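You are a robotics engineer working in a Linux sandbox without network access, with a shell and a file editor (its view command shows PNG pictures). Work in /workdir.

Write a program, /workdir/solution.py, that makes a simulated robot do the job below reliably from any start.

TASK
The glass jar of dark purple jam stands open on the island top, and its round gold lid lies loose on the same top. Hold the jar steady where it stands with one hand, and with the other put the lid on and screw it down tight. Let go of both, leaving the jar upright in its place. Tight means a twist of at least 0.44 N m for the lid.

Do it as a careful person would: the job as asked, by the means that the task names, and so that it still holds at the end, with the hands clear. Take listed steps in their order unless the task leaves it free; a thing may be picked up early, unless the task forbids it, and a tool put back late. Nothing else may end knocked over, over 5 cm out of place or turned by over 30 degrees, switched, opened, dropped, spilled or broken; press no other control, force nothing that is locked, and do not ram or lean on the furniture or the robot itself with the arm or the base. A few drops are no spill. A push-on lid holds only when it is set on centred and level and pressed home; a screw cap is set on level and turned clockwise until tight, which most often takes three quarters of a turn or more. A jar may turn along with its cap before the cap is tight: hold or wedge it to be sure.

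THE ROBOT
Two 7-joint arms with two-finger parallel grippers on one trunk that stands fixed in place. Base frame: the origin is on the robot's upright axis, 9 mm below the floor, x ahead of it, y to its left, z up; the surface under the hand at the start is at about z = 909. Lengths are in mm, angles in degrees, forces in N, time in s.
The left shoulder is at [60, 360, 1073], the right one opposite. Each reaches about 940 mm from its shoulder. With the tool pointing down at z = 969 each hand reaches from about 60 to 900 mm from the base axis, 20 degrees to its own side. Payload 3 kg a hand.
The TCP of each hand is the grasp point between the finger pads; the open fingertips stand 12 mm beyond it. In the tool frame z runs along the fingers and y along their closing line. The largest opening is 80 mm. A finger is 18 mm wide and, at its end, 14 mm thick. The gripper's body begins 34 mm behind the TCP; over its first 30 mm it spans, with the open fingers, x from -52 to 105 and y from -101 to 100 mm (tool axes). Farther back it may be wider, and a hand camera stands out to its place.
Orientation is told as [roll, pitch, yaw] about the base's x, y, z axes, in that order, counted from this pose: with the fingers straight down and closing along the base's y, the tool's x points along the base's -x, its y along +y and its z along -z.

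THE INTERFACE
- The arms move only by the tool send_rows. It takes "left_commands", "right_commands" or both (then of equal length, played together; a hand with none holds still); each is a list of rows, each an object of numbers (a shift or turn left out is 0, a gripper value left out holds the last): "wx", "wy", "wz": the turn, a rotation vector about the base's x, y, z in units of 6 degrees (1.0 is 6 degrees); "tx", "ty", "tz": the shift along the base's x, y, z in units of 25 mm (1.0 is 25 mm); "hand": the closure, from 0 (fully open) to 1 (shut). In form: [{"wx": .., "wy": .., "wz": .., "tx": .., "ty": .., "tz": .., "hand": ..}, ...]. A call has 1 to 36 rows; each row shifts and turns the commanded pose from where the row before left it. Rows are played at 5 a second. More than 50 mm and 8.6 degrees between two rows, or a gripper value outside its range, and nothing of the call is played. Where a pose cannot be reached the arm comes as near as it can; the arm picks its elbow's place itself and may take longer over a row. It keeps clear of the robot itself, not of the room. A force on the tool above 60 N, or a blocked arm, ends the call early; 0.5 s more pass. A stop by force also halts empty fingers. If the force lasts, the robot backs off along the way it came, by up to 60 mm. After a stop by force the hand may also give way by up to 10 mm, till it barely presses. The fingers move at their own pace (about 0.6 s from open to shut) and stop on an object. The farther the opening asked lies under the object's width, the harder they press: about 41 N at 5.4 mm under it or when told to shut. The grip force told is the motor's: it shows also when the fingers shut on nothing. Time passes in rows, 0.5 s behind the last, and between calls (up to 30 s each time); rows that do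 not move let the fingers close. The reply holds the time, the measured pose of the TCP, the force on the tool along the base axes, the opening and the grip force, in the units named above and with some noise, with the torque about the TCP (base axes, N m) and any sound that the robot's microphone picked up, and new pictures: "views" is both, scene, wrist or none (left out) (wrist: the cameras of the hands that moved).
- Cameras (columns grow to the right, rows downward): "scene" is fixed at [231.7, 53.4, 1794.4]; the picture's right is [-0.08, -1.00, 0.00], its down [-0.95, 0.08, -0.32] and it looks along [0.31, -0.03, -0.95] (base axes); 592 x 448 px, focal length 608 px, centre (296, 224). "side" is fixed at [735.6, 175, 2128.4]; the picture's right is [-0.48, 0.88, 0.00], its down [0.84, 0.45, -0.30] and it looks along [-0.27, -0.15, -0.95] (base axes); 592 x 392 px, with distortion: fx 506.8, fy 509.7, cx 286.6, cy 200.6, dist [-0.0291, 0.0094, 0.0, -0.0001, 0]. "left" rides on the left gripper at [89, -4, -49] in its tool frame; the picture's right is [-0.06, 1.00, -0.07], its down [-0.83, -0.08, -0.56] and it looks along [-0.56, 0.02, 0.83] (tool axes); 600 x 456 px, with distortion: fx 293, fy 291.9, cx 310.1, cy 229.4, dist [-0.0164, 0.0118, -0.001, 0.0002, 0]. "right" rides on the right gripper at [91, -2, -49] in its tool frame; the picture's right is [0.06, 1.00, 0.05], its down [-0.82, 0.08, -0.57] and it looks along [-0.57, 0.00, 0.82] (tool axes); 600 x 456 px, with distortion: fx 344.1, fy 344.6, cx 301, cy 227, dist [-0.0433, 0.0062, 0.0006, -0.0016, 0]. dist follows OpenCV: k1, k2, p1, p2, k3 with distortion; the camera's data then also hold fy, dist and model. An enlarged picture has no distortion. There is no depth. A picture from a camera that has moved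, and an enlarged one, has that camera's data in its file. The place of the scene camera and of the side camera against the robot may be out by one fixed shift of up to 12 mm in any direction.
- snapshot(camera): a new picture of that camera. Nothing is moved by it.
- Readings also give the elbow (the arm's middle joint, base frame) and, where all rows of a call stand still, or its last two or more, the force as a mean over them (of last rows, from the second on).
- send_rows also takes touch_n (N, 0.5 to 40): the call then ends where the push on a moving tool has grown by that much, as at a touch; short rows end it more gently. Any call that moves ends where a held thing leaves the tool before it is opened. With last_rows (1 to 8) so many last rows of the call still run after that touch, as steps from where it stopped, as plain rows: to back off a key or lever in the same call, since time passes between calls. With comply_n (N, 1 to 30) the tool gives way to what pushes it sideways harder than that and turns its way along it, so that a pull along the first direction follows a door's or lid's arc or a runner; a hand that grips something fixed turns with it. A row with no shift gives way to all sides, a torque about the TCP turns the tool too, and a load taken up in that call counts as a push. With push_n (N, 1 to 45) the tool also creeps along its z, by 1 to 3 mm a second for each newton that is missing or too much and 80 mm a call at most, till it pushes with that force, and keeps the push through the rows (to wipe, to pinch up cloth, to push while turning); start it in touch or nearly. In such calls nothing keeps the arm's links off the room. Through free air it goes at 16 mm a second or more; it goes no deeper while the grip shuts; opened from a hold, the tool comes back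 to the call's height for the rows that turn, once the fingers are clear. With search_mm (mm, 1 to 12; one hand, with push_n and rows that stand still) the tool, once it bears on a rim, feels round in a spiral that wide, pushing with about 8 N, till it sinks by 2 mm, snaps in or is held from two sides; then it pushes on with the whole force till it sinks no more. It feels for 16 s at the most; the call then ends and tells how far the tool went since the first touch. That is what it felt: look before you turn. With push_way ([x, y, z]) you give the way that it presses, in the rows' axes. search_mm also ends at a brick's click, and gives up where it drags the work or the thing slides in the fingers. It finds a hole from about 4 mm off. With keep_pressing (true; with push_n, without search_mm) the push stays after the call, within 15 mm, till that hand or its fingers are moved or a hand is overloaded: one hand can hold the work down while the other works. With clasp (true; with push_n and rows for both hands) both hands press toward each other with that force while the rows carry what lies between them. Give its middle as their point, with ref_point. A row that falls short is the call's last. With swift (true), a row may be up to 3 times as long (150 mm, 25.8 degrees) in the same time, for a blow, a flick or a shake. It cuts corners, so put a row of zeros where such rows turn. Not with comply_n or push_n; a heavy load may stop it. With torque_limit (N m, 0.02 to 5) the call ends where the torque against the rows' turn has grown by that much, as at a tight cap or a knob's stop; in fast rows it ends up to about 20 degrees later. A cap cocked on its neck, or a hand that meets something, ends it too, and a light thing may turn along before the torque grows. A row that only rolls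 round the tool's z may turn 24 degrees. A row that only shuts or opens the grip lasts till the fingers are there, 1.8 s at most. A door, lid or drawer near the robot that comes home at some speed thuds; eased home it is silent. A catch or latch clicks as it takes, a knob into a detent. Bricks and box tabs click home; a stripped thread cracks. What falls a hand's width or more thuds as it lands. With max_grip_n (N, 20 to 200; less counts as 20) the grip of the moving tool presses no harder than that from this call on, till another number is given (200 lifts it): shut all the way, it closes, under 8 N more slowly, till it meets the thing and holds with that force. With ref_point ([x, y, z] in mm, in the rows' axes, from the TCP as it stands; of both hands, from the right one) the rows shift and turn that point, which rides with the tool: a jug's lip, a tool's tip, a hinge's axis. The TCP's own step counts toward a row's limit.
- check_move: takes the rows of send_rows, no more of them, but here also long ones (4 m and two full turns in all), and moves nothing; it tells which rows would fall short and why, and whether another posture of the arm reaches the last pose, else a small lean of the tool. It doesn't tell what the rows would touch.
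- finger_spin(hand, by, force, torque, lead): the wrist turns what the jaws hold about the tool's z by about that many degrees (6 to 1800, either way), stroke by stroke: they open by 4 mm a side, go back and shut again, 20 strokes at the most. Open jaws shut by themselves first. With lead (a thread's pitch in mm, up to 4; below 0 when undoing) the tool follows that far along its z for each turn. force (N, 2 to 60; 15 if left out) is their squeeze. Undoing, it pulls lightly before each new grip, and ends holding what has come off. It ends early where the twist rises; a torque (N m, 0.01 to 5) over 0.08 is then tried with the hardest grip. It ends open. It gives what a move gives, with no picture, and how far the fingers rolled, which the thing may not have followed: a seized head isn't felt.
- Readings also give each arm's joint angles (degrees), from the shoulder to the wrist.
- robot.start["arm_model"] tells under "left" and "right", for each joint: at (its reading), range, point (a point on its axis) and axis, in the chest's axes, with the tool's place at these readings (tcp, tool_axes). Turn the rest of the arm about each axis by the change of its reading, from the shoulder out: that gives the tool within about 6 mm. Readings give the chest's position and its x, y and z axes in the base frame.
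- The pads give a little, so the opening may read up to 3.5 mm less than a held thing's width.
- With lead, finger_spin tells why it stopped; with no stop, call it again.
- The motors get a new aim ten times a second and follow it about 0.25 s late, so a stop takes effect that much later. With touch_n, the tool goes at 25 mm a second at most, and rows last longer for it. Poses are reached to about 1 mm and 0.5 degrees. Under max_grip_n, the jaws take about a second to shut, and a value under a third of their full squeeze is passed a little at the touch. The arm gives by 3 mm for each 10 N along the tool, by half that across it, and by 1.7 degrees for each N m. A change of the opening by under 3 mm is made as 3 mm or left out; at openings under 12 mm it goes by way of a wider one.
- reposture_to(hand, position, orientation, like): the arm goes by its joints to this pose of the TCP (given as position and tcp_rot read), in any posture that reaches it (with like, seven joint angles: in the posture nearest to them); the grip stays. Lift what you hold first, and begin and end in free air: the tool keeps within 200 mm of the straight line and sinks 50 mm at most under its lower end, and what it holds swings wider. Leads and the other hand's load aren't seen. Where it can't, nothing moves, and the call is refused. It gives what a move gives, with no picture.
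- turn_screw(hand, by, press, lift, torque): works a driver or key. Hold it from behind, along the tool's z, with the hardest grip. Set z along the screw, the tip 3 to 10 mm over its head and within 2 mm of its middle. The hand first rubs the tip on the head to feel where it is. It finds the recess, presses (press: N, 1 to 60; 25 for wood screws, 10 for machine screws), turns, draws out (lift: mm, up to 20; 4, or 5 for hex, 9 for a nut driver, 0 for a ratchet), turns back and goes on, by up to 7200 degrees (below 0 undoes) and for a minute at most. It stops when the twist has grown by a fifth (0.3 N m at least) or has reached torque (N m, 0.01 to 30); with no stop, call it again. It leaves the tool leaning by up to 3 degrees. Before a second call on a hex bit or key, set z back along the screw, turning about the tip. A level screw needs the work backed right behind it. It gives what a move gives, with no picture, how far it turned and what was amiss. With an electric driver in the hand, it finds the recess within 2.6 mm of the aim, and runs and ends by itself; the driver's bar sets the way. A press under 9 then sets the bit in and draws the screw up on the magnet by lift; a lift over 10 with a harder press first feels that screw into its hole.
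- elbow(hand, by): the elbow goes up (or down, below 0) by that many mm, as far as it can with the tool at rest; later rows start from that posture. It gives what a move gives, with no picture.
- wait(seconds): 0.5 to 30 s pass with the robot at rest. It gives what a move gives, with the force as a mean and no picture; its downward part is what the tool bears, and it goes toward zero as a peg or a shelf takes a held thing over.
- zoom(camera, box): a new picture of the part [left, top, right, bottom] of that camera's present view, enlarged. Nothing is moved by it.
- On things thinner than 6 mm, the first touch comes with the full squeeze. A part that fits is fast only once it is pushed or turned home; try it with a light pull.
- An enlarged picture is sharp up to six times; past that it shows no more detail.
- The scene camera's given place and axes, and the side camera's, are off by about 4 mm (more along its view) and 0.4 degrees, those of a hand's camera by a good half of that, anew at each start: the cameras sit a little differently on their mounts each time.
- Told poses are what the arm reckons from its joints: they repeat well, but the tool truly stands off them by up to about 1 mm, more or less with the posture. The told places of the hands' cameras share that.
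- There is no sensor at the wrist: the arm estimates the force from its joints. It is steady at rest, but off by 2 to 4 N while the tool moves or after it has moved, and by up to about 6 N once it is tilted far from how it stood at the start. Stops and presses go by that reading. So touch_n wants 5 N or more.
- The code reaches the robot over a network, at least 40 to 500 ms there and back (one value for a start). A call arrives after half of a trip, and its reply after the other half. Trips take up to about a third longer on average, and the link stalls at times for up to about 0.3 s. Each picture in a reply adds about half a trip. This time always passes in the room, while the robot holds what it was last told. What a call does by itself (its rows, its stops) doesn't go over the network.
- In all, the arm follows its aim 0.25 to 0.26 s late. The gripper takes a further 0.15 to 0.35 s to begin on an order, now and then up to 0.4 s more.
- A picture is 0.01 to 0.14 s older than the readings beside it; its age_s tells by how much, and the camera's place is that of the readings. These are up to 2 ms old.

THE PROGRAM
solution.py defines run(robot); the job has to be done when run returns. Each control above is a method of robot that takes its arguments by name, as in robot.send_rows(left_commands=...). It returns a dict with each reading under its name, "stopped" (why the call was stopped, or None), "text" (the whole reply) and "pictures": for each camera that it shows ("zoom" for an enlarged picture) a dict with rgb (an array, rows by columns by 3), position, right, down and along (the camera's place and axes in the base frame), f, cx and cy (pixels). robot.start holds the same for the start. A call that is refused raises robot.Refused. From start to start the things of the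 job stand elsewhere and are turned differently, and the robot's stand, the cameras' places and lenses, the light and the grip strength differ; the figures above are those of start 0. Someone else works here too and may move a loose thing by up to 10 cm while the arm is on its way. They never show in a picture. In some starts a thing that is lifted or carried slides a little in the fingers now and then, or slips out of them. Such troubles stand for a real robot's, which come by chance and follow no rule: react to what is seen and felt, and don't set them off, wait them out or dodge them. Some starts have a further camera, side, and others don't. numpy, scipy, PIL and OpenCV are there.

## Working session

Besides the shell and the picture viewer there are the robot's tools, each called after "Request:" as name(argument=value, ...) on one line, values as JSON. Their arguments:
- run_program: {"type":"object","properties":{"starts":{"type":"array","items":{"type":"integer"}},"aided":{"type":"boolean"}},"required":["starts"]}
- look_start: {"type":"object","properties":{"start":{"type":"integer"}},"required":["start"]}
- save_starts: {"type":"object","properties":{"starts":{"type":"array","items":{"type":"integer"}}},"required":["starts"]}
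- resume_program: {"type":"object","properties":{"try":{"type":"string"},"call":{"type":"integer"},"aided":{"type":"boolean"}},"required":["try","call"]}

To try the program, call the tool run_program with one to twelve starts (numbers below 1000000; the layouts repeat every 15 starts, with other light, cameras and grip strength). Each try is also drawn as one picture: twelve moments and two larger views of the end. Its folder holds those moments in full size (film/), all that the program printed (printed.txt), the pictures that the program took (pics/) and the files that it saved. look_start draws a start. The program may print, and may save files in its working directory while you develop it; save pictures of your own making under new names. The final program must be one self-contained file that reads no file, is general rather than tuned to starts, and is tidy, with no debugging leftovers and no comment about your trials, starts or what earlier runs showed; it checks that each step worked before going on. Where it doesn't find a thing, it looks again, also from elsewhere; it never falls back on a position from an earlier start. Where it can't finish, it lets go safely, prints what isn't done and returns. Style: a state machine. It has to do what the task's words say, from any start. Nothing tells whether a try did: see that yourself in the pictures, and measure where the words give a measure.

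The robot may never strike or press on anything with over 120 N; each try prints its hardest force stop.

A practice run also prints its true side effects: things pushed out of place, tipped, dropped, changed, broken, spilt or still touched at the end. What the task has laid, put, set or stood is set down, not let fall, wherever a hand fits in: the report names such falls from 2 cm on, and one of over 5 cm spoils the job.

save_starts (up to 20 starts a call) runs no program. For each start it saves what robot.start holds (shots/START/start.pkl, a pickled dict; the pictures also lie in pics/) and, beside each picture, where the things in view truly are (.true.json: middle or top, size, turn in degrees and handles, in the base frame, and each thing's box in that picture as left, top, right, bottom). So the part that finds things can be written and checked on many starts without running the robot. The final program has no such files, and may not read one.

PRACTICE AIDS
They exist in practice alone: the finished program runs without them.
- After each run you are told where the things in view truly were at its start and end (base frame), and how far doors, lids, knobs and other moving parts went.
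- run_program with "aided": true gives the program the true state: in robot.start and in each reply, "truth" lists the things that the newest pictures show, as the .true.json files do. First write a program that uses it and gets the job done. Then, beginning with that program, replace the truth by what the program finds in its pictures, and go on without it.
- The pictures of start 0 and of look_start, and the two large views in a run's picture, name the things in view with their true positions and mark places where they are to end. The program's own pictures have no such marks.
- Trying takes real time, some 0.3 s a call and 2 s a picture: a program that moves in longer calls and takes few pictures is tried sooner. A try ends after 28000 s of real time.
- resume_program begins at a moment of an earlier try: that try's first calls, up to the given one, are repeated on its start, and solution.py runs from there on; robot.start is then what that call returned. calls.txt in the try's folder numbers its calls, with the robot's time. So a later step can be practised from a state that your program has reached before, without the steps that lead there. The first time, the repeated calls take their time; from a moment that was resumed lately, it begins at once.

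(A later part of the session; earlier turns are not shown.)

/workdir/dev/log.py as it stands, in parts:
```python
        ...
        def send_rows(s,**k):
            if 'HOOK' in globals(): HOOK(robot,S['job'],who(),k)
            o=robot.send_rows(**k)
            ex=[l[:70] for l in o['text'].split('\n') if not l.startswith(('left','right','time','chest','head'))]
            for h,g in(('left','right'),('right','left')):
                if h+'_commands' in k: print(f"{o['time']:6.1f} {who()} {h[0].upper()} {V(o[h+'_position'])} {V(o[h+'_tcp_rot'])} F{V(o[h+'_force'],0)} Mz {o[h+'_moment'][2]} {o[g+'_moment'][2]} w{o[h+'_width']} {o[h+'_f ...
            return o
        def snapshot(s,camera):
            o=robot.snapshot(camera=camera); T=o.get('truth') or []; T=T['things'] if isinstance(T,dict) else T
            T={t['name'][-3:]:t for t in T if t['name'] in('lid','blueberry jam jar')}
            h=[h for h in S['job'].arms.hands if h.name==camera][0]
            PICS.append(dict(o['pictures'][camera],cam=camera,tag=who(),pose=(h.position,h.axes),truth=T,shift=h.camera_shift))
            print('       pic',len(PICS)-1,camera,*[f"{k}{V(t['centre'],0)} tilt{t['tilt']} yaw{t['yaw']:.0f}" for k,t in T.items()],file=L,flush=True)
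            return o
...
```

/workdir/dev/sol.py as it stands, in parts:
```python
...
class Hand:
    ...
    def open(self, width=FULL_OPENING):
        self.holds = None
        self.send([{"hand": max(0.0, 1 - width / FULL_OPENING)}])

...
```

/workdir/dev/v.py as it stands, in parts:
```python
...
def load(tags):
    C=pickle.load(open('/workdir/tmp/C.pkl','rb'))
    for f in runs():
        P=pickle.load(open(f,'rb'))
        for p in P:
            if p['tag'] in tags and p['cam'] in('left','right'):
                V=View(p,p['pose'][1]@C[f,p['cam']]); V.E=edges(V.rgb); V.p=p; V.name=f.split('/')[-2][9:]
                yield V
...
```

```bash
cd /workdir; cut -c1-200 runs/015_start26/log.txt | grep -v "screw.regrip" | sed -e 's/take_lid.pick_up/tp/' | head -150
```

```text
   2.3 survey.go.call L [399.9 -83.8 1329.5] [0.0 0.0 0.0] F[1 -0 -0] Mz 0.06 -0.08 w79.9 0
   2.3 survey.go.call R [399.7 -383.3 1329.7] [0.0 0.1 -0.2] F[-0 -1 0] Mz -0.08 0.06 w79.9 0
       pic 0 left jar[522 -380 908] tilt0 yaw39
       pic 1 right jar[522 -380 908] tilt0 yaw39
       found JAR [525.7 -379.8 856.3] r33.1 s0.80
       found LID [629.7 21.2 855.5] r27.7 s0.87
  12.4 tp.come_over.park.go.call L [351.1 499.7 1300.5] [0.0 0.0 0.0] F[1 -0 -2] Mz -0.07 -0.18 w79.9 0
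  16.9 tp.come_over.go.call R [629.1 21.7 993.5] [-0.2 -0.1 53.9] F[-2 0 0] Mz -0.09 0.14 w79.9 0
       pic 2 right jar[522 -380 908] tilt0 yaw39 lid[624 17 867] tilt0 yaw-43
       fit tp LID n1 [626.1 18.8 855.5] r28.6 s0.89
  22.3 tp.go_guarded.feel.call R [626.9 19.1 909.3] [-0.2 -0.1 53.9] F[-0 -1 0] Mz -0.05 0.05 w79.9 0
       pic 3 right jar[522 -380 908] tilt0 yaw39 lid[624 17 867] tilt0 yaw-43
       fit tp LID n2 [625.1 17.7 858.8] r28.0 s0.94
       fit tp LID n1 [625.2 17.6 858.8] r28.0 s0.89
       fit tp LID n1 [625.1 17.7 858.8] r28.0 s0.98
  25.2 tp.go.call R [625.0 17.6 895.4] [-0.2 -0.1 53.9] F[-0 -0 1] Mz -0.01 0.06 w79.9 0
  29.8 tp.feel.call R [625.3 17.8 872.8] [-0.1 -0.1 53.9] F[1 -0 0] Mz -0.02 0.22 w79.9 0 stopped in row 19 (right hand): the force on the tool changed by as mu
       fit tp LID n2 [624.7 17.2 859.5] r27.9 s0.94
  31.1 tp.go.call R [624.6 17.2 874.1] [-0.2 -0.1 53.8] F[1 -1 -1] Mz -0.05 0.25 w79.9 0
  33.0 tp.grasp.call R [624.8 17.0 873.9] [0.2 -0.2 53.9] F[-1 -2 1] Mz -0.07 0.28 w53.6 66
  34.5 tp.rise_to.go.call R [624.3 17.2 894.7] [0.2 -0.2 53.9] F[-1 -1 0] Mz -0.29 0.28 w53.6 67
  35.9 tp.rise_to.go.call R [624.2 17.1 957.8] [0.2 -0.1 53.4] F[-0 1 -1] Mz -0.08 0.31 w0.0 47 stopped in row 4 (right hand): the held thing left the tool; the comma
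  36.9 recover.withdraw.open.call L [351.0 499.7 1300.5] [0.0 0.0 0.0] F[1 -0 -3] Mz 0.37 -0.09 w79.9 0
  38.4 recover.withdraw.open.call R [624.3 17.1 957.8] [0.2 -0.1 53.5] F[-1 0 -0] Mz -0.09 0.34 w79.6 0
  39.9 recover.withdraw.rise_to.go.call R [624.2 17.2 978.4] [0.2 -0.1 53.5] F[-1 -0 0] Mz -0.16 0.34 w79.6 0
  41.1 recover.withdraw.rise_to.go.call R [624.1 17.0 997.4] [0.2 -0.1 53.5] F[-0 1 0] Mz -0.07 0.13 w79.6 0
  45.8 recover.withdraw.park.go.call R [350.2 -500.1 1299.9] [0.2 -0.2 -0.3] F[-1 0 2] Mz -0.15 -0.13 w79.6 0
  50.1 survey.go.call L [398.8 -29.6 1329.3] [0.0 0.0 0.0] F[2 -0 -2] Mz 0.04 -0.14 w79.9 0
  50.1 survey.go.call R [400.3 -328.3 1329.4] [0.0 0.0 0.2] F[-1 -0 0] Mz -0.14 0.04 w79.6 0
       pic 4 left jar[522 -380 908] tilt0 yaw39
       pic 5 right jar[522 -380 908] tilt0 yaw39
       found JAR [526.0 -380.0 856.2] r33.1 s0.81
       found LID [629.2 19.8 855.5] r28.1 s0.82
  59.3 tp.come_over.park.go.call L [349.1 499.8 1300.7] [0.0 0.0 0.0] F[-0 1 -2] Mz 0.1 -0.07 w79.9 0
  63.6 tp.come_over.go.call R [628.8 20.0 993.4] [-0.2 0.0 53.8] F[0 -0 -0] Mz 0.07 -0.14 w79.6 0
       pic 6 right jar[522 -380 908] tilt0 yaw39 lid[623 16 867] tilt0 yaw-45
       fit tp LID n1 [625.7 18.0 855.5] r28.7 s0.89
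  69.0 tp.go_guarded.feel.call R [627.1 18.2 911.6] [-0.2 0.0 53.8] F[-2 -1 2] Mz -0.2 0.05 w79.6 0
       pic 7 right jar[522 -380 908] tilt0 yaw39 lid[623 16 867] tilt0 yaw-45
       fit tp LID n2 [624.9 16.9 858.4] r28.2 s0.94
       fit tp LID n1 [624.9 16.8 858.4] r28.2 s0.91
       fit tp LID n1 [624.9 17.0 858.4] r28.2 s0.97
  71.9 tp.go.call R [624.4 16.9 894.8] [-0.2 0.0 53.8] F[1 -1 1] Mz -0.03 -0.02 w79.6 0
  76.4 tp.feel.call R [624.6 17.0 872.8] [-0.2 0.0 53.8] F[-0 -2 3] Mz -0.08 -0.03 w79.6 0 stopped in row 19 (right hand): the force on the tool changed by as mu
       fit tp LID n2 [624.4 16.3 859.5] r27.9 s0.95
  77.7 tp.go.call R [624.5 16.2 874.1] [0.3 -0.1 53.3] F[-1 -0 0] Mz -0.12 -0.02 w79.6 0
  79.5 tp.grasp.call R [624.5 16.1 874.0] [0.3 -0.1 53.3] F[-1 -0 0] Mz -0.13 -0.03 w53.6 67
  81.0 tp.rise_to.go.call R [624.4 15.9 894.7] [0.3 -0.1 53.3] F[-0 -0 1] Mz -0.07 -0.02 w53.6 67
  83.0 tp.rise_to.go.call R [624.0 16.3 997.1] [0.3 0.2 53.3] F[0 -2 -2] Mz -0.07 0.02 w53.6 67
  85.5 hold_jar.stand_by.go.call R [569.9 -206.8 997.1] [0.3 0.0 44.4] F[-0 -0 1] Mz -0.09 0.1 w41.8 0 heard: thud stopped in row 10 (right hand): the held thing left the tool; the comm
  86.5 recover.withdraw.open.call L [349.1 499.8 1300.6] [0.0 0.0 0.0] F[0 1 -0] Mz 0.04 -0.08 w79.9 0
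  88.2 recover.withdraw.open.call R [569.7 -206.4 997.5] [0.3 0.0 44.4] F[1 -1 1] Mz -0.08 0.04 w79.6 0
  92.1 recover.withdraw.park.go.call R [349.6 -500.5 1299.2] [-0.1 -0.2 0.0] F[0 -0 -0] Mz -0.11 0.1 w79.6 0
  96.8 survey.go.call L [469.4 -99.6 1329.6] [0.0 0.0 0.0] F[0 1 -2] Mz 0.19 0.01 w79.9 0
  96.8 survey.go.call R [470.8 -399.6 1330.3] [0.2 0.2 0.0] F[-2 1 1] Mz 0.01 0.19 w79.6 0
       pic 8 left jar[522 -380 908] tilt0 yaw39
       pic 9 right jar[522 -380 908] tilt0 yaw39
       found JAR [523.2 -379.4 862.4] r32.0 s0.86
       found LID [512.8 -217.6 855.9] r27.0 s0.83
 106.5 tp.come_over.park.go.call L [350.6 499.9 1300.9] [0.0 0.0 0.0] F[1 0 -1] Mz 0.09 -0.14 w79.9 0
 109.6 tp.come_over.go.call R [512.1 -217.2 995.2] [0.1 0.2 37.3] F[-2 -2 0] Mz -0.05 0.06 w79.6 0
       pic 10 right jar[522 -380 908] tilt0 yaw39 lid[510 -219 867] tilt0 yaw-59
       fit tp LID n1 [512.5 -217.8 855.9] r28.5 s0.83
 115.2 tp.go_guarded.feel.call R [512.4 -217.6 911.9] [0.1 0.1 37.3] F[-1 -1 1] Mz 0.03 0.09 w79.6 0
       pic 11 right jar[522 -380 908] tilt0 yaw39 lid[510 -219 867] tilt0 yaw-59
       fit tp LID n2 [511.6 -218.4 858.6] r28.1 s0.90
       fit tp LID n1 [511.5 -218.5 858.6] r28.1 s0.83
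       fit tp LID n1 [511.6 -218.4 858.6] r28.1 s0.98
 118.1 tp.go.call R [511.6 -218.2 895.7] [-0.1 -0.1 37.6] F[-1 -1 1] Mz -0.18 0.13 w79.6 0
 122.5 tp.feel.call R [511.0 -217.8 873.0] [-0.2 -0.1 37.6] F[0 -1 2] Mz -0.08 0.12 w79.6 0 stopped in row 18 (right hand): the force on the tool changed by as mu
       fit tp LID n2 [510.9 -218.9 859.7] r27.8 s0.91
 123.7 tp.go.call R [511.2 -219.3 873.9] [-0.2 -0.1 37.6] F[-1 -1 2] Mz -0.15 0.13 w79.6 0
 125.7 tp.grasp.call R [511.2 -219.2 873.8] [-0.2 -0.1 37.6] F[-1 -1 2] Mz -0.14 0.12 w54.0 67
 127.3 tp.rise_to.go.call R [511.0 -219.0 893.9] [-0.2 -0.1 37.6] F[-0 0 -0] Mz -0.05 0.07 w54.0 66
 129.2 tp.rise_to.go.call R [511.4 -218.4 995.1] [-0.2 -0.1 37.6] F[-1 -0 -1] Mz -0.11 0.13 w54.0 67
 132.6 hold_jar.stand_by.go.call R [461.6 -495.3 993.5] [0.4 0.1 17.0] F[-2 0 0] Mz -0.08 0.16 w54.0 68
 138.3 hold_jar.go.call L [588.0 -254.2 1048.3] [0.3 69.8 62.4] F[-0 2 -2] Mz 0.38 -0.08 w79.9 0
       pic 12 left jar[522 -380 908] tilt0 yaw39 lid[785 -738 909] tilt0 yaw-84
       fit hold_jar JAR n1 [522.4 -379.2 860.7] r32.6 s0.86
 140.3 hold_jar.go.call L [565.4 -298.2 958.5] [-95.7 89.8 -33.6] F[2 2 -0] Mz 0.34 -0.01 w79.9 0
       pic 13 left jar[522 -380 908] tilt0 yaw39 lid[461 -496 987] tilt1 yaw-79
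       fit hold_jar JAR n1 [523.4 -379.2 860.7] r32.5 s0.84
       fit hold_jar JAR n2 [522.3 -380.1 858.8] r32.9 s0.84
 144.4 hold_jar.go_guarded.feel.call L [548.2 -331.2 916.8] [-84.9 89.8 -22.8] F[2 3 -4] Mz 0.33 0.03 w79.9 0
       pic 14 left jar[522 -380 908] tilt0 yaw39 lid[461 -495 987] tilt1 yaw-79
       fit hold_jar JAR n1 [522.6 -380.7 858.8] r32.8 s0.80
       fit hold_jar JAR n3 [522.6 -380.3 859.0] r32.8 s0.82
 146.5 hold_jar.go.call L [542.0 -344.6 916.9] [-170.5 89.6 -108.4] F[3 4 0] Mz 0.38 0.02 w79.9 0
 149.0 hold_jar.go_guarded.feel.call L [526.9 -370.4 917.3] [165.8 89.9 -132.3] F[0 4 -2] Mz 0.47 0.02 w79.9 0
 151.2 hold_jar.grasp.call L [526.9 -370.4 917.0] [162.7 89.8 -135.4] F[0 4 -2] Mz 0.49 0.02 w63.7 67
       pic 15 left jar[522 -379 908] tilt0 yaw39 lid[461 -495 987] tilt1 yaw-79
       fit hold_jar JAR n1 [520.9 -380.4 859.0] r32.8 s0.56
 153.9 seat_lid.go.call R [521.1 -379.8 987.8] [-0.1 0.0 17.1] F[-1 -0 -0] Mz 0.0 0.51 w54.0 67
       pic 16 right jar[522 -379 908] tilt0 yaw39 lid[520 -380 981] tilt0 yaw-79
 157.7 seat_lid.go.call R [520.6 -381.2 987.8] [0.0 0.0 106.7] F[-0 -0 0] Mz -0.05 0.5 w54.0 67
       pic 17 right jar[522 -379 908] tilt0 yaw39 lid[521 -382 981] tilt0 yaw10
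       fit seat_lid JAR n2 [522.0 -379.3 861.0] r32.8 s0.58
 159.4 seat_lid.go.call R [515.9 -381.4 981.1] [0.0 0.0 107.1] F[-1 -0 0] Mz -0.12 0.51 w54.0 67
 163.4 seat_lid.feel.call R [516.6 -381.5 967.3] [-0.2 -0.1 107.1] F[-1 -2 0] Mz -0.09 0.51 w54.0 67 stopped in row 16 (right hand): the force on the tool changed by as mu
 164.5 seat_lid.go.call R [516.3 -381.4 971.3] [0.2 0.1 107.2] F[-1 -1 1] Mz -0.2 0.53 w54.0 67
 165.7 seat_lid.go.call R [521.7 -379.7 970.1] [-0.1 -0.1 107.1] F[-1 -1 0] Mz -0.05 0.5 w54.0 66
 167.5 seat_lid.feel.call R [521.9 -379.7 967.2] [-0.1 -0.1 107.1] F[0 1 -0] Mz -0.12 0.5 w54.0 67 stopped in row 5 (right hand): the force on the tool changed by as muc
 169.4 seat_lid.call R [522.3 -379.9 967.2] [-0.1 0.0 107.1] F[1 0 8] Mz -0.1 0.62 w54.0 67
 172.7 seat_lid.call R [521.3 -378.8 960.4] [-0.1 0.0 106.8] F[-1 1 2] Mz -0.03 0.27 w54.0 67 the right tool went since the first touch: [-1.0, 1.0, -6.8] stopped in row 3 (right hand): it sank and be
 179.4 screw.turn.call R [522.7 -379.2 959.6] [-0.5 0.0 22.8] F[-2 -4 5] Mz -0.01 0.46 w54.0 67
 191.8 screw.turn.call R [522.1 -379.0 958.5] [0.0 -0.3 23.0] F[3 -1 5] Mz -0.13 0.26 w53.6 67
 203.6 screw.turn.call R [522.6 -378.7 957.8] [0.0 0.0 23.1] F[0 -2 6] Mz -0.08 0.6 w54.0 67
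 213.9 screw.turn.call R [519.9 -376.4 957.0] [0.0 0.0 88.4] F[-2 0 2] Mz 0.02 0.24 w54.4 66 stopped in row 10 (right hand): the torque grew by the amount asked; t
 215.3 tighten.regrip.open.call R [520.5 -377.1 957.0] [0.0 -0.1 88.4] F[-2 -0 -0] Mz -0.09 0.17 w67.3 0
 216.6 tighten.regrip.go.call R [521.9 -378.9 957.0] [0.0 -0.1 96.8] F[-1 1 0] Mz -0.09 0.15 w67.3 0
 218.4 tighten.regrip.grasp.call R [521.1 -378.8 957.0] [0.3 -0.1 96.7] F[-2 -1 0] Mz -0.19 0.38 w53.6 66
 220.1 tighten.call R [520.0 -377.3 957.1] [0.3 0.0 96.0] F[-5 1 1] Mz 0.29 0.06 w53.6 67
 221.8 tighten.call R [519.0 -376.1 957.1] [0.5 -0.1 95.4] F[-10 5 3] Mz 0.73 -0.18 w53.6 67
 223.6 tighten.call R [517.9 -374.7 957.2] [0.7 -0.4 94.8] F[-13 9 2] Mz 1.18 -0.85 w53.6 66
 224.9 release.open.call R [521.0 -378.6 957.3] [0.0 -0.3 92.4] F[-0 -1 1] Mz -0.05 0.57 w79.6 0
 226.5 release.rise_to.go.call R [521.2 -378.5 977.1] [0.0 -0.3 92.4] F[-1 0 0] Mz -0.15 0.54 w79.6 0
 227.6 release.rise_to.go.call R [521.0 -378.7 997.6] [0.0 -0.3 92.4] F[-2 1 1] Mz -0.12 0.47 w79.6 0
       pic 18 right jar[521 -377 908] tilt0 yaw38 lid[521 -377 951] tilt0 yaw100
       fit release LID n1 [520.8 -376.7 944.5] r27.8 s0.99
 229.2 release.leave_jar.open.call L [525.9 -368.1 916.8] [161.6 89.9 -137.3] F[1 3 -2] Mz 0.6 -0.12 w79.9 0
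 231.7 release.leave_jar.go.call L [562.5 -299.6 916.8] [149.7 89.9 -149.3] F[-0 3 -1] Mz 0.52 -0.08 w79.6 0
       pic 19 left jar[564 -313 908] tilt0 yaw38 lid[564 -313 951] tilt0 yaw100
       fit release JAR n1 [522.2 -375.9 861.0] r32.8 s0.30
 233.1 leave.withdraw.open.call R [520.9 -378.7 997.5] [0.0 -0.3 92.4] F[-2 1 1] Mz -0.09 0.53 w79.6 0
 234.0 leave.withdraw.leave_jar.open.call L [562.5 -299.6 916.8] [148.6 89.9 -150.3] F[0 2 -1] Mz 0.5 -0.09 w79.6 0
 236.9 leave.withdraw.stand_by.go.call R [460.9 -493.8 997.3] [0.3 0.3 16.8] F[1 0 -0] Mz -0.09 0.52 w79.6 0
 238.9 leave.withdraw.go.call L [587.9 -254.9 1047.8] [96.9 89.7 158.0] F[3 3 -7] Mz 0.25 -0.06 w79.6 0
 244.6 leave.withdraw.park.go.call L [350.1 501.8 1300.9] [-0.2 0.3 0.1] F[0 0 -2] Mz 0.17 -0.15 w79.6 0 heard: thud
 247.6 leave.withdraw.park.go.call R [349.7 -500.9 1300.9] [-0.3 -0.1 0.1] F[-2 0 1] Mz -0.18 0.06 w79.6 0
```

View /workdir/runs/015_start26/film.png

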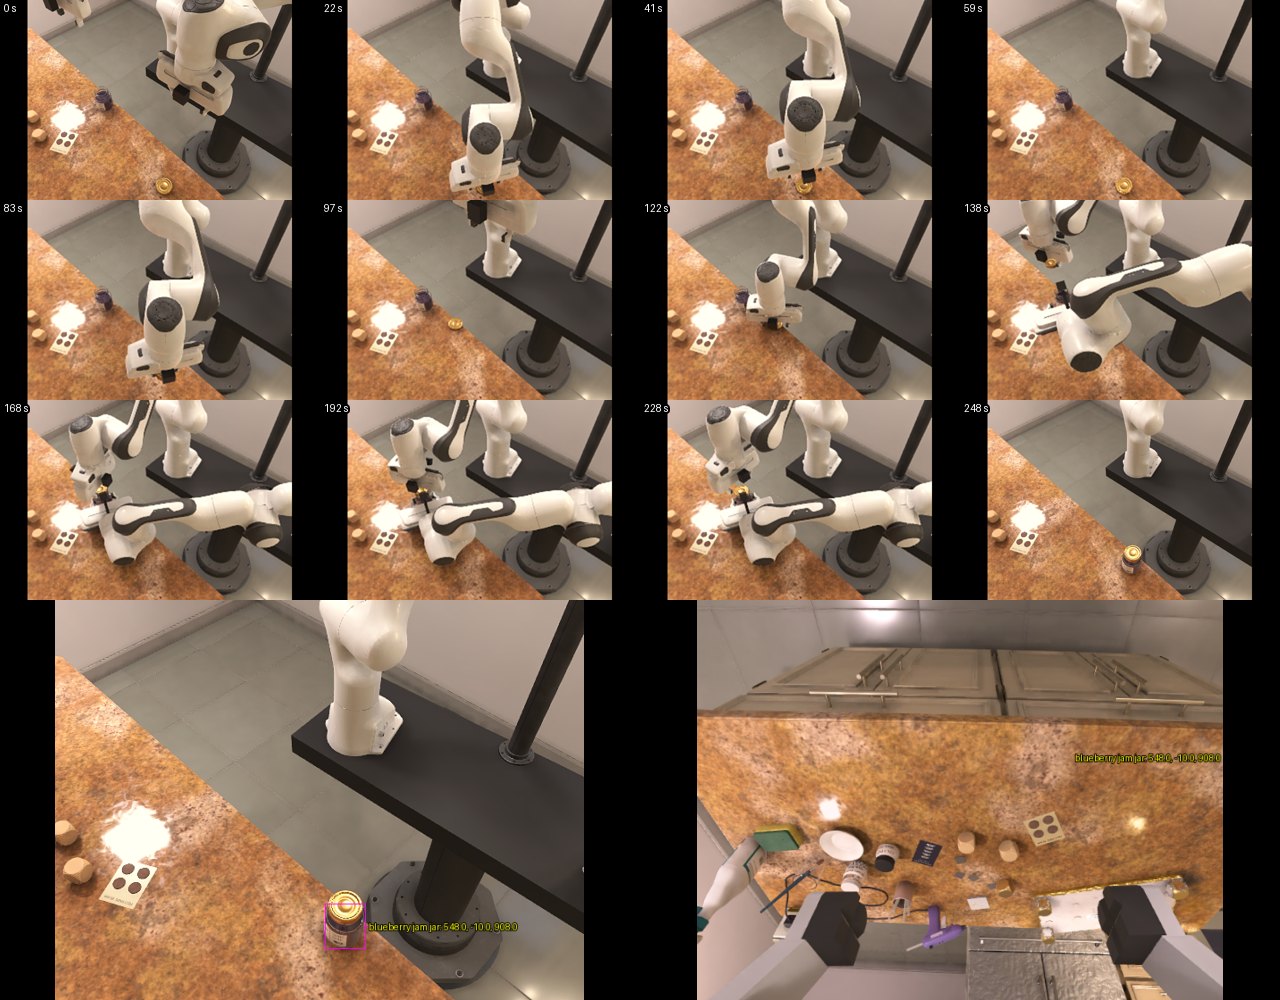

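```bash
cd /workdir; cat tmp/pm.py; python - <<'EOF'
import pickle,sys,cv2,numpy as np
Q=pickle.load(open('runs/015_start26/Q.pkl','rb'))
ims=[Q[i]['rgb'] for i in (15,18,19)]
cv2.imwrite('tmp/a.jpg',np.hstack(ims)[:,:,::-1])
for i in (15,18,19): print(Q[i]['truth'])
EOF
tail -25 runs/015_start26/calls.txt | cut -c1-200; ls runs/015_start26/film
```

```text
import sys,pickle
from PIL import Image,ImageDraw
def mont(ims,n,out='/workdir/tmp/a.jpg',w=480,h=365):
    W=Image.new('RGB',(n*(w+2),((len(ims)+n-1)//n)*(h+2)))
    for i,(t,a) in enumerate(ims):
        im=Image.fromarray(a).convert('RGB'); s=min(w/im.width,h/im.height); im=im.resize((int(im.width*s),int(im.height*s)),Image.LANCZOS)
        ImageDraw.Draw(im).text((3,3),t,fill=(255,255,0));W.paste(im,((i%n)*(w+2),(i//n)*(h+2)))
    W.save(out,quality=85)
if __name__=='__main__':
    P=pickle.load(open(f'/workdir/runs/{sys.argv[1]}/P.pkl','rb'))
    tags=sys.argv[2].split(',')
    mont([(p['tag']+' '+p['cam'],p['rgb']) for p in P if p['tag'] in tags],int(sys.argv[3]) if len(sys.argv)>3 else 3)
{'jar': {'name': 'blueberry jam jar', 'centre': [522.0, -379.0, 908.0], 'size': [65.0, 65.0, 93.0], 'yaw': 39.0, 'tilt': 0, 'foot_top_z': [861.0, 954.0]}, 'lid': {'name': 'lid', 'centre': [461.0, -495.0, 987.0], 'size': [56.0, 55.0, 13.0], 'yaw': -79.0, 'tilt': 1, 'foot_top_z': [980.0, 994.0]}}
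{'jar': {'name': 'blueberry jam jar', 'centre': [521.0, -377.0, 908.0], 'size': [65.0, 65.0, 93.0], 'yaw': 38.0, 'tilt': 0, 'foot_top_z': [861.0, 954.0]}, 'lid': {'name': 'lid', 'centre': [521.0, -377.0, 951.0], 'size': [56.0, 55.0, 13.0], 'yaw': 100.0, 'tilt': 0, 'foot_top_z': [945.0, 957.0]}}
{'jar': {'name': 'blueberry jam jar', 'centre': [564.0, -313.0, 908.0], 'size': [65.0, 65.0, 93.0], 'yaw': 38.0, 'tilt': 0, 'foot_top_z': [861.0, 954.0]}, 'lid': {'name': 'lid', 'centre': [564.0, -313.0, 951.0], 'size': [56.0, 55.0, 13.0], 'yaw': 100.0, 'tilt': 0, 'foot_top_z': [945.0, 958.0]}}
87 203.6 s send_rows
88 205.2 s send_rows
89 208.3 s send_rows
90 209.5 s send_rows
91 211.3 s send_rows
92 213.9 s send_rows
93 215.3 s send_rows
94 216.6 s send_rows
95 218.4 s send_rows
96 220.1 s send_rows
97 221.8 s send_rows
98 223.6 s send_rows
99 224.9 s send_rows
100 226.5 s send_rows
101 227.6 s send_rows
102 227.8 s snapshot
103 229.2 s send_rows
104 231.7 s send_rows
105 231.9 s snapshot
106 233.1 s send_rows
107 234.0 s send_rows
108 236.9 s send_rows
109 238.9 s send_rows
110 244.6 s send_rows
111 247.6 s send_rows
00_0s.png
01_22s.png
02_41s.png
03_59s.png
04_83s.png
05_97s.png
06_122s.png
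07_138s.png
08_168s.png
09_192s.png
10_228s.png
11_248s.png
```

View /workdir/tmp/a.jpg

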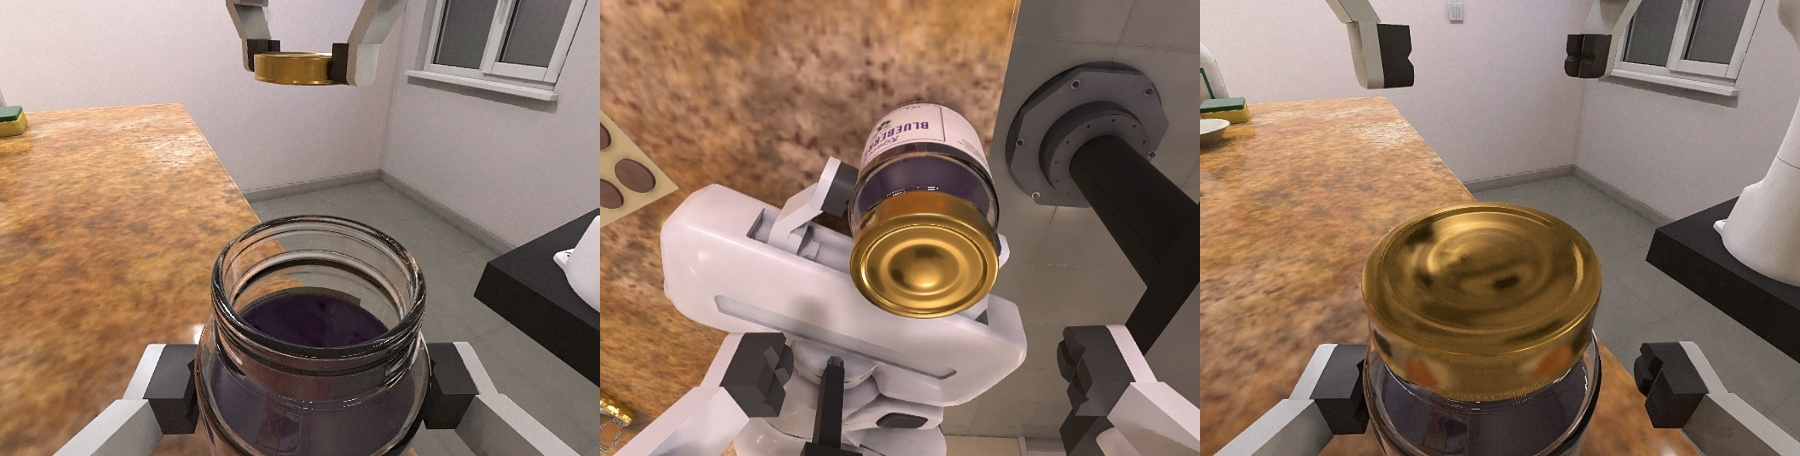

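```bash
cd /workdir; cat > solution.py <<'EOF'
import numpy as np
def run(robot):
    def V(a,p=1): return '['+' '.join(f'{x:.{p}f}' for x in a)+']'
    def s(tag,**k):
        o=robot.send_rows(**k)
        print(tag,*[f"{h[0]} {V(o[h+'_position'])} F{V(o[h+'_force'],0)} M{V(o[h+'_moment'],2)} w{o[h+'_width']} {o[h+'_finger_force']:.0f}" for h in('left','right')],o['stopped'])
    def t(c):
        o=robot.snapshot(camera=c); T=o.get('truth') or []; T=T['things'] if isinstance(T,dict) else T
        print([(t['name'][-3:],t['centre'],t['yaw'],t['tilt']) for t in T if t['name'] in('lid','blueberry jam jar')])
    s('ropen',right_commands=[{'hand':1-68/80}]); t('left')
    s('rshut',right_commands=[{'hand':1}]); t('left')
    for w in (67,70,74,80):
        s('lopen',left_commands=[{'hand':1-w/80},{},{}]); t('left')
    s('back',left_commands=[{'tx':.47*.2,'ty':.88*.2}]*4+[{},{}]); t('left')
    s('back',left_commands=[{'tx':.47*.4,'ty':.88*.4}]*4+[{},{}]); t('left')
    s('ropen',right_commands=[{'hand':0}]); t('left')
    s('up',right_commands=[{'tz':.3}]*8); t('left')
EOF
```

```text
(no output)
```

Request:
resume_program(try="runs/015_start26", call=98, aided=true)

```text
start 26: the program ran to its end; ended at 245 s after 20 calls; force stops 0; side effects: none; picture: runs/016_start26/film.png
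truly, at the start (base frame, mm): blueberry jam jar middle [522.0, -380.0, 908.0], turned 39.0 degrees; lid middle [624.0, 17.0, 867.0], turned -43.0 degrees; felt pad middle [702.0, -365.0, 863.0], turned -95.0 degrees; felt pad middle [715.0, -395.0, 863.0], turned -58.0 degrees; bare wooden block middle [750.0, -546.0, 879.0], turned -88.0 degrees; felt pad backing card middle [732.0, -370.0, 861.0], turned -67.0 degrees; felt pad middle [731.0, -353.0, 863.0], turned -21.0 degrees; felt pad middle [744.0, -383.0, 863.0], turned 16.0 degrees; bare wooden block middle [779.0, -450.0, 879.0], turned -66.0 degrees
truly, at the end (base frame, mm): blueberry jam jar middle [521.0, -378.0, 908.0], turned 38.0 degrees; lid middle [521.0, -378.0, 951.0], turned 100.0 degrees; felt pad middle [702.0, -365.0, 863.0], turned -95.0 degrees; felt pad middle [715.0, -395.0, 863.0], turned -58.0 degrees; felt pad middle [731.0, -353.0, 863.0], turned -21.0 degrees; felt pad backing card middle [732.0, -370.0, 861.0], turned -67.0 degrees; felt pad middle [744.0, -383.0, 863.0], turned 16.0 degrees; bare wooden block middle [779.0, -450.0, 879.0], turned -66.0 degrees; bare wooden block middle [750.0, -546.0, 879.0], turned -88.0 degrees
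truly, parts that move: left island drawer slides from 0 (shut) to 316 (open) mm: 0 at the start, 0 to 0 on the way, 0 at the end
ropen l [525.5 -368.5 916.8] F[-0 4 -2] M[0.00 -0.01 0.59] w63.7 66 r [520.9 -378.6 957.1] F[-1 -1 2] M[0.11 -0.04 -0.05] w67.7 0 None
[('jar', [520.0, -377.0, 908.0], 38.0, 0), ('lid', [520.0, -377.0, 951.0], 100.0, 0)]
rshut l [526.2 -368.1 916.9] F[3 2 -2] M[-0.06 0.14 0.64] w63.7 66 r [520.7 -378.6 957.0] F[-2 2 0] M[0.13 0.05 -0.10] w54.0 67 None
[('jar', [521.0, -377.0, 908.0], 38.0, 0), ('lid', [521.0, -377.0, 951.0], 100.0, 0)]
lopen l [525.7 -368.3 916.8] F[0 3 -1] M[-0.22 -0.13 0.58] w66.6 0 r [521.3 -379.2 957.2] F[-1 -1 1] M[0.14 -0.07 -0.16] w54.0 66 None
[('jar', [522.0, -378.0, 908.0], 38.0, 0), ('lid', [522.0, -378.0, 951.0], 100.0, 0)]
lopen l [526.1 -368.0 916.8] F[1 3 -1] M[-0.06 -0.09 0.55] w69.8 0 r [521.1 -379.2 957.2] F[0 -3 1] M[0.26 0.05 -0.09] w54.0 66 None
[('jar', [521.0, -378.0, 908.0], 38.0, 0), ('lid', [521.0, -378.0, 951.0], 100.0, 0)]
lopen l [526.0 -368.0 916.9] F[0 3 -1] M[-0.05 -0.10 0.56] w73.8 0 r [521.1 -379.2 957.2] F[-1 -2 1] M[0.25 0.01 -0.10] w54.0 67 None
[('jar', [521.0, -378.0, 908.0], 38.0, 0), ('lid', [521.0, -378.0, 951.0], 100.0, 0)]
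lopen l [526.1 -368.0 916.9] F[1 3 -1] M[-0.06 -0.08 0.55] w79.6 0 r [521.1 -379.2 957.2] F[-0 -2 1] M[0.28 0.04 -0.10] w54.0 67 None
[('jar', [521.0, -378.0, 908.0], 38.0, 0), ('lid', [521.0, -378.0, 951.0], 100.0, 0)]
back l [535.1 -350.5 917.1] F[1 1 -2] M[-0.24 -0.14 0.49] w79.6 0 r [521.1 -379.2 957.3] F[-1 -2 1] M[0.22 0.03 -0.09] w54.0 67 None
[('jar', [521.0, -378.0, 908.0], 38.0, 0), ('lid', [521.0, -378.0, 951.0], 100.0, 0)]
back l [554.7 -315.5 916.8] F[2 3 -0] M[0.07 -0.10 0.17] w79.6 0 r [521.1 -379.2 957.3] F[-0 -2 1] M[0.23 0.02 -0.09] w54.0 68 None
[('jar', [521.0, -378.0, 908.0], 38.0, 0), ('lid', [521.0, -378.0, 951.0], 100.0, 0)]
ropen l [554.7 -315.5 916.7] F[2 3 -0] M[0.07 -0.12 0.18] w79.6 0 r [521.1 -379.2 957.3] F[-0 -2 1] M[0.25 0.04 -0.08] w79.9 0 None
[('jar', [521.0, -378.0, 908.0], 38.0, 0), ('lid', [521.0, -378.0, 951.0], 100.0, 0)]
up l [554.7 -315.5 916.7] F[2 3 -1] M[0.02 -0.09 0.24] w79.6 0 r [520.9 -378.9 1017.0] F[1 0 1] M[-0.01 0.02 -0.05] w79.9 0 None
[('jar', [521.0, -378.0, 908.0], 38.0, 0), ('lid', [521.0, -378.0, 951.0], 100.0, 0)]
```

```bash
cd /workdir; python - <<'EOF'
s=open('solution.py').read()
s=s[:s.index("    s('ropen'")]+'''    s('lopen',left_commands=[{'hand':0}]); t('left')
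    s('back',left_commands=[{'tx':.47*.1,'ty':.88*.1}]*4+[{},{}]); t('left')
    s('forth',left_commands=[{'tx':-.47*.1,'ty':-.88*.1}]*4+[{},{}]); t('left')
    o=robot.snapshot(camera='left'); T=o['truth']; T=T['things'] if isinstance(T,dict) else T
    c=np.array([x for x in T if x['name']=='lid'][0]['centre']); p=np.array(robot.send_rows(right_commands=[{}])['right_position'])
    d=(c-p)/25
    s('over',right_commands=[{'tx':d[0],'ty':d[1]},{},{}])
    s('down',right_commands=[{'tz':(957-p[2])/250}]*10+[{}])
    s('rshut',right_commands=[{'hand':1}]); t('left')
    for i in range(6):
        s('back',left_commands=[{'tx':.47*.06,'ty':.88*.06}]*2+[{},{}]); t('left')
    s('back',left_commands=[{'tx':.47*.4,'ty':.88*.4}]*4+[{},{}],touch_n=25); t('left')
    s('ropen',right_commands=[{'hand':0}]); t('left')
'''
open('solution.py','w').write(s)
EOF
```

```text
(no output)
```

Request:
resume_program(try="runs/015_start26", call=102, aided=true)

```text
start 26: the program ran to its end; ended at 259 s after 28 calls; force stops 0; side effects: the hand isn't clear of food/cap; picture: runs/017_start26/film.png
truly, at the start (base frame, mm): blueberry jam jar middle [522.0, -380.0, 908.0], turned 39.0 degrees; lid middle [624.0, 17.0, 867.0], turned -43.0 degrees; felt pad middle [702.0, -365.0, 863.0], turned -95.0 degrees; felt pad middle [715.0, -395.0, 863.0], turned -58.0 degrees; bare wooden block middle [750.0, -546.0, 879.0], turned -88.0 degrees; felt pad backing card middle [732.0, -370.0, 861.0], turned -67.0 degrees; felt pad middle [731.0, -353.0, 863.0], turned -21.0 degrees; felt pad middle [744.0, -383.0, 863.0], turned 16.0 degrees; bare wooden block middle [779.0, -450.0, 879.0], turned -66.0 degrees
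truly, at the end (base frame, mm): blueberry jam jar middle [530.0, -375.0, 908.0], turned 36.0 degrees; lid middle [530.0, -375.0, 951.0], turned 98.0 degrees; felt pad middle [702.0, -365.0, 863.0], turned -95.0 degrees; felt pad middle [715.0, -395.0, 863.0], turned -58.0 degrees; felt pad middle [731.0, -353.0, 863.0], turned -21.0 degrees; felt pad backing card middle [732.0, -370.0, 861.0], turned -67.0 degrees; felt pad middle [744.0, -383.0, 863.0], turned 16.0 degrees; bare wooden block middle [779.0, -450.0, 879.0], turned -66.0 degrees; bare wooden block middle [750.0, -546.0, 879.0], turned -88.0 degrees
 0), ('lid', [532.0, -372.0, 951.0], 100.0, 0)]
forth l [526.0 -367.9 916.8] F[2 3 -2] M[-0.10 -0.10 0.31] w79.6 0 r [521.1 -378.7 997.5] F[-2 1 1] M[0.00 -0.13 -0.11] w79.6 0 None
[('jar', [528.0, -381.0, 908.0], 38.0, 0), ('lid', [528.0, -381.0, 951.0], 100.0, 0)]
over l [525.8 -368.0 916.7] F[2 3 -2] M[-0.15 -0.10 0.27] w79.9 1 r [528.2 -380.7 997.6] F[-0 1 2] M[-0.14 0.09 -0.02] w79.6 0 None
down l [525.8 -367.9 916.8] F[2 3 -2] M[-0.10 -0.10 0.25] w79.6 0 r [528.3 -381.1 957.3] F[-1 -0 0] M[0.04 -0.04 0.00] w79.6 0 None
rshut l [526.4 -367.8 916.8] F[4 1 -2] M[-0.08 -0.01 0.19] w79.9 1 r [527.9 -381.0 957.3] F[-2 3 1] M[-0.08 0.07 -0.01] w54.0 67 None
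[('jar', [528.0, -381.0, 908.0], 38.0, 0), ('lid', [528.0, -381.0, 951.0], 100.0, 0)]
back l [526.3 -366.4 916.9] F[5 -3 -3] M[-0.19 0.09 0.35] w79.9 2 r [527.6 -379.6 957.4] F[-3 5 2] M[0.05 0.06 0.17] w54.0 66 None
[('jar', [528.0, -379.0, 908.0], 38.0, 0), ('lid', [528.0, -379.0, 951.0], 100.0, 0)]
back l [526.1 -364.7 916.9] F[5 -7 -4] M[-0.18 0.09 0.34] w79.9 2 r [527.7 -378.1 957.4] F[-3 10 2] M[0.18 0.07 0.29] w54.0 67 None
[('jar', [528.0, -378.0, 908.0], 38.0, 0), ('lid', [528.0, -378.0, 951.0], 100.0, 0)]
back l [526.3 -363.1 916.9] F[4 -10 -4] M[-0.14 0.02 0.13] w79.9 2 r [527.8 -377.1 957.5] F[-3 12 3] M[0.28 0.08 0.35] w54.0 67 None
[('jar', [528.0, -376.0, 908.0], 38.0, 1), ('lid', [528.0, -377.0, 951.0], 100.0, 1)]
back l [526.7 -361.6 917.0] F[5 -14 -4] M[0.03 -0.01 -0.15] w79.9 2 r [527.7 -375.7 957.8] F[-3 17 3] M[0.25 -0.03 0.39] w54.0 66 None
[('jar', [528.0, -375.0, 908.0], 39.0, 1), ('lid', [528.0, -375.0, 951.0], 100.0, 1)]
back l [526.6 -359.6 917.4] F[4 -18 -4] M[0.13 0.10 -0.21] w79.9 2 r [527.8 -374.2 957.8] F[-4 20 2] M[0.34 0.09 0.47] w54.0 67 None
[('jar', [528.0, -373.0, 908.0], 39.0, 1), ('lid', [528.0, -374.0, 952.0], 100.0, 1)]
back l [526.8 -358.4 917.2] F[4 -21 -5] M[0.19 -0.08 -0.08] w79.9 1 r [528.0 -373.2 957.8] F[-5 22 3] M[0.45 -0.02 0.58] w54.0 67 None
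[('jar', [528.0, -372.0, 908.0], 39.0, 1), ('lid', [528.0, -373.0, 952.0], 101.0, 1)]
back l [552.6 -317.1 917.1] F[0 -0 -2] M[-0.34 -0.01 0.34] w79.6 0 r [528.6 -381.3 958.8] F[-0 -1 5] M[0.13 0.12 0.05] w54.0 67 None
[('jar', [529.0, -378.0, 909.0], 38.0, 4), ('lid', [529.0, -381.0, 953.0], 99.0, 4)]
ropen l [552.7 -317.2 917.1] F[0 0 -2] M[-0.32 -0.03 0.31] w79.6 0 r [528.1 -380.9 957.5] F[0 -0 2] M[0.01 0.03 0.06] w79.9 0 None
[('jar', [530.0, -375.0, 908.0], 36.0, 0), ('lid', [530.0, -375.0, 951.0], 98.0, 0)]
```

```bash
cd /workdir; python - <<'EOF'
s=open('solution.py').read()
s=s[:s.index("    s('lopen'")]
open('tmp/exp_head.py','w').write(s)
s+='''    for w in (67,70,80):
        s('lopen',left_commands=[{'hand':1-w/80},{},{}]); t('left')
'''
open('solution.py','w').write(s)
EOF
```

```text
(no output)
```

Request:
resume_program(try="runs/015_start26", call=102, aided=true)

```text
start 26: the program ran to its end; ended at 234 s after 6 calls; force stops 0; side effects: food is still touched; picture: runs/018_start26/film.png
truly, at the start (base frame, mm): blueberry jam jar middle [522.0, -380.0, 908.0], turned 39.0 degrees; lid middle [624.0, 17.0, 867.0], turned -43.0 degrees; felt pad middle [702.0, -365.0, 863.0], turned -95.0 degrees; felt pad middle [715.0, -395.0, 863.0], turned -58.0 degrees; bare wooden block middle [750.0, -546.0, 879.0], turned -88.0 degrees; felt pad backing card middle [732.0, -370.0, 861.0], turned -67.0 degrees; felt pad middle [731.0, -353.0, 863.0], turned -21.0 degrees; felt pad middle [744.0, -383.0, 863.0], turned 16.0 degrees; bare wooden block middle [779.0, -450.0, 879.0], turned -66.0 degrees
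truly, at the end (base frame, mm): blueberry jam jar middle [528.0, -381.0, 908.0], turned 38.0 degrees; lid middle [528.0, -381.0, 951.0], turned 100.0 degrees; felt pad middle [702.0, -365.0, 863.0], turned -95.0 degrees; felt pad middle [715.0, -395.0, 863.0], turned -58.0 degrees; felt pad middle [731.0, -353.0, 863.0], turned -21.0 degrees; felt pad backing card middle [732.0, -370.0, 861.0], turned -67.0 degrees; felt pad middle [744.0, -383.0, 863.0], turned 16.0 degrees; bare wooden block middle [779.0, -450.0, 879.0], turned -66.0 degrees; bare wooden block middle [750.0, -546.0, 879.0], turned -88.0 degrees
lopen l [525.7 -367.9 916.8] F[0 3 -2] M[0.07 -0.32 0.50] w67.0 0 r [521.1 -378.7 997.4] F[-2 1 1] M[0.02 -0.15 -0.12] w79.6 0 None
[('jar', [522.0, -378.0, 908.0], 38.0, 0), ('lid', [522.0, -378.0, 951.0], 100.0, 0)]
lopen l [525.7 -367.9 916.7] F[0 3 -1] M[0.14 -0.29 0.46] w69.8 0 r [521.1 -378.7 997.4] F[-2 1 1] M[-0.02 -0.12 -0.12] w79.6 0 None
[('jar', [523.0, -378.0, 908.0], 38.0, 0), ('lid', [523.0, -378.0, 951.0], 100.0, 0)]
lopen l [525.7 -368.0 916.8] F[1 2 -0] M[0.14 -0.30 0.40] w79.9 0 r [521.1 -378.7 997.4] F[-2 1 1] M[-0.02 -0.14 -0.11] w79.6 0 None
[('jar', [528.0, -381.0, 908.0], 38.0, 0), ('lid', [528.0, -381.0, 951.0], 100.0, 0)]
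```

```bash
cd /workdir; cp tmp/exp_head.py solution.py; cat >> solution.py <<'EOF'
    s('down',right_commands=[{'tz':(957-997.6)/250}]*10+[{}])
    s('rshut',right_commands=[{'hand':1}]); t('left')
    for w in (67,70,74,80):
        s('lopen',left_commands=[{'hand':1-w/80},{},{}]); t('left')
    s('back',left_commands=[{'tx':.47*.4,'ty':.88*.4}]*4+[{},{}],touch_n=10); t('left')
EOF
```

```text
(no output)
```

Request:
resume_program(try="runs/015_start26", call=102, aided=true)

```text
start 26: the program ran to its end; ended at 244 s after 13 calls; force stops 0; side effects: food/cap is still touched; picture: runs/019_start26/film.png
truly, at the start (base frame, mm): blueberry jam jar middle [522.0, -380.0, 908.0], turned 39.0 degrees; lid middle [624.0, 17.0, 867.0], turned -43.0 degrees; felt pad middle [702.0, -365.0, 863.0], turned -95.0 degrees; felt pad middle [715.0, -395.0, 863.0], turned -58.0 degrees; bare wooden block middle [750.0, -546.0, 879.0], turned -88.0 degrees; felt pad backing card middle [732.0, -370.0, 861.0], turned -67.0 degrees; felt pad middle [731.0, -353.0, 863.0], turned -21.0 degrees; felt pad middle [744.0, -383.0, 863.0], turned 16.0 degrees; bare wooden block middle [779.0, -450.0, 879.0], turned -66.0 degrees
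truly, at the end (base frame, mm): blueberry jam jar middle [522.0, -377.0, 908.0], turned 37.0 degrees; lid middle [522.0, -377.0, 951.0], turned 99.0 degrees; felt pad middle [702.0, -365.0, 863.0], turned -95.0 degrees; felt pad middle [715.0, -395.0, 863.0], turned -58.0 degrees; felt pad middle [731.0, -353.0, 863.0], turned -21.0 degrees; felt pad backing card middle [732.0, -370.0, 861.0], turned -67.0 degrees; felt pad middle [744.0, -383.0, 863.0], turned 16.0 degrees; bare wooden block middle [779.0, -450.0, 879.0], turned -66.0 degrees; bare wooden block middle [750.0, -546.0, 879.0], turned -88.0 degrees
down l [525.6 -368.0 916.9] F[1 3 -2] M[-0.09 -0.08 0.49] w63.7 66 r [521.2 -378.9 956.3] F[-0 -1 -1] M[0.08 0.04 0.02] w79.6 0 None
rshut l [525.8 -367.8 916.9] F[2 2 -0] M[0.07 -0.22 0.66] w63.7 66 r [520.7 -378.8 956.6] F[-1 -1 -0] M[0.25 0.14 0.02] w54.0 66 None
[('jar', [521.0, -377.0, 908.0], 38.0, 0), ('lid', [521.0, -377.0, 951.0], 100.0, 0)]
lopen l [525.5 -367.9 916.8] F[0 3 -1] M[0.15 0.01 0.41] w66.6 0 r [521.7 -379.1 956.7] F[0 -1 1] M[0.09 -0.04 -0.04] w54.0 67 None
[('jar', [522.0, -377.0, 908.0], 37.0, 0), ('lid', [522.0, -377.0, 951.0], 100.0, 0)]
lopen l [525.0 -368.0 916.9] F[-2 4 -1] M[0.00 -0.02 0.41] w69.5 0 r [522.1 -379.8 956.8] F[3 -3 1] M[0.01 0.06 0.00] w54.0 67 None
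[('jar', [522.0, -378.0, 908.0], 37.0, 0), ('lid', [522.0, -378.0, 951.0], 99.0, 0)]
lopen l [525.4 -368.1 917.1] F[0 2 -3] M[-0.29 0.05 0.53] w74.5 0 r [521.3 -378.8 956.5] F[-0 -1 1] M[0.11 -0.02 -0.09] w54.0 67 None
[('jar', [522.0, -377.0, 908.0], 37.0, 0), ('lid', [522.0, -377.0, 951.0], 99.0, 0)]
lopen l [525.4 -368.1 917.1] F[-0 2 -3] M[-0.30 0.05 0.54] w79.9 0 r [521.3 -378.8 956.5] F[-0 -2 1] M[0.15 -0.01 -0.10] w54.0 67 None
[('jar', [522.0, -377.0, 908.0], 37.0, 0), ('lid', [522.0, -377.0, 951.0], 99.0, 0)]
back l [544.2 -332.7 917.0] F[2 2 -2] M[-0.32 -0.01 0.39] w79.9 0 r [521.3 -378.8 956.5] F[-0 -2 1] M[0.15 -0.01 -0.08] w54.0 67 None
[('jar', [522.0, -377.0, 908.0], 37.0, 0), ('lid', [522.0, -377.0, 951.0], 99.0, 0)]
```

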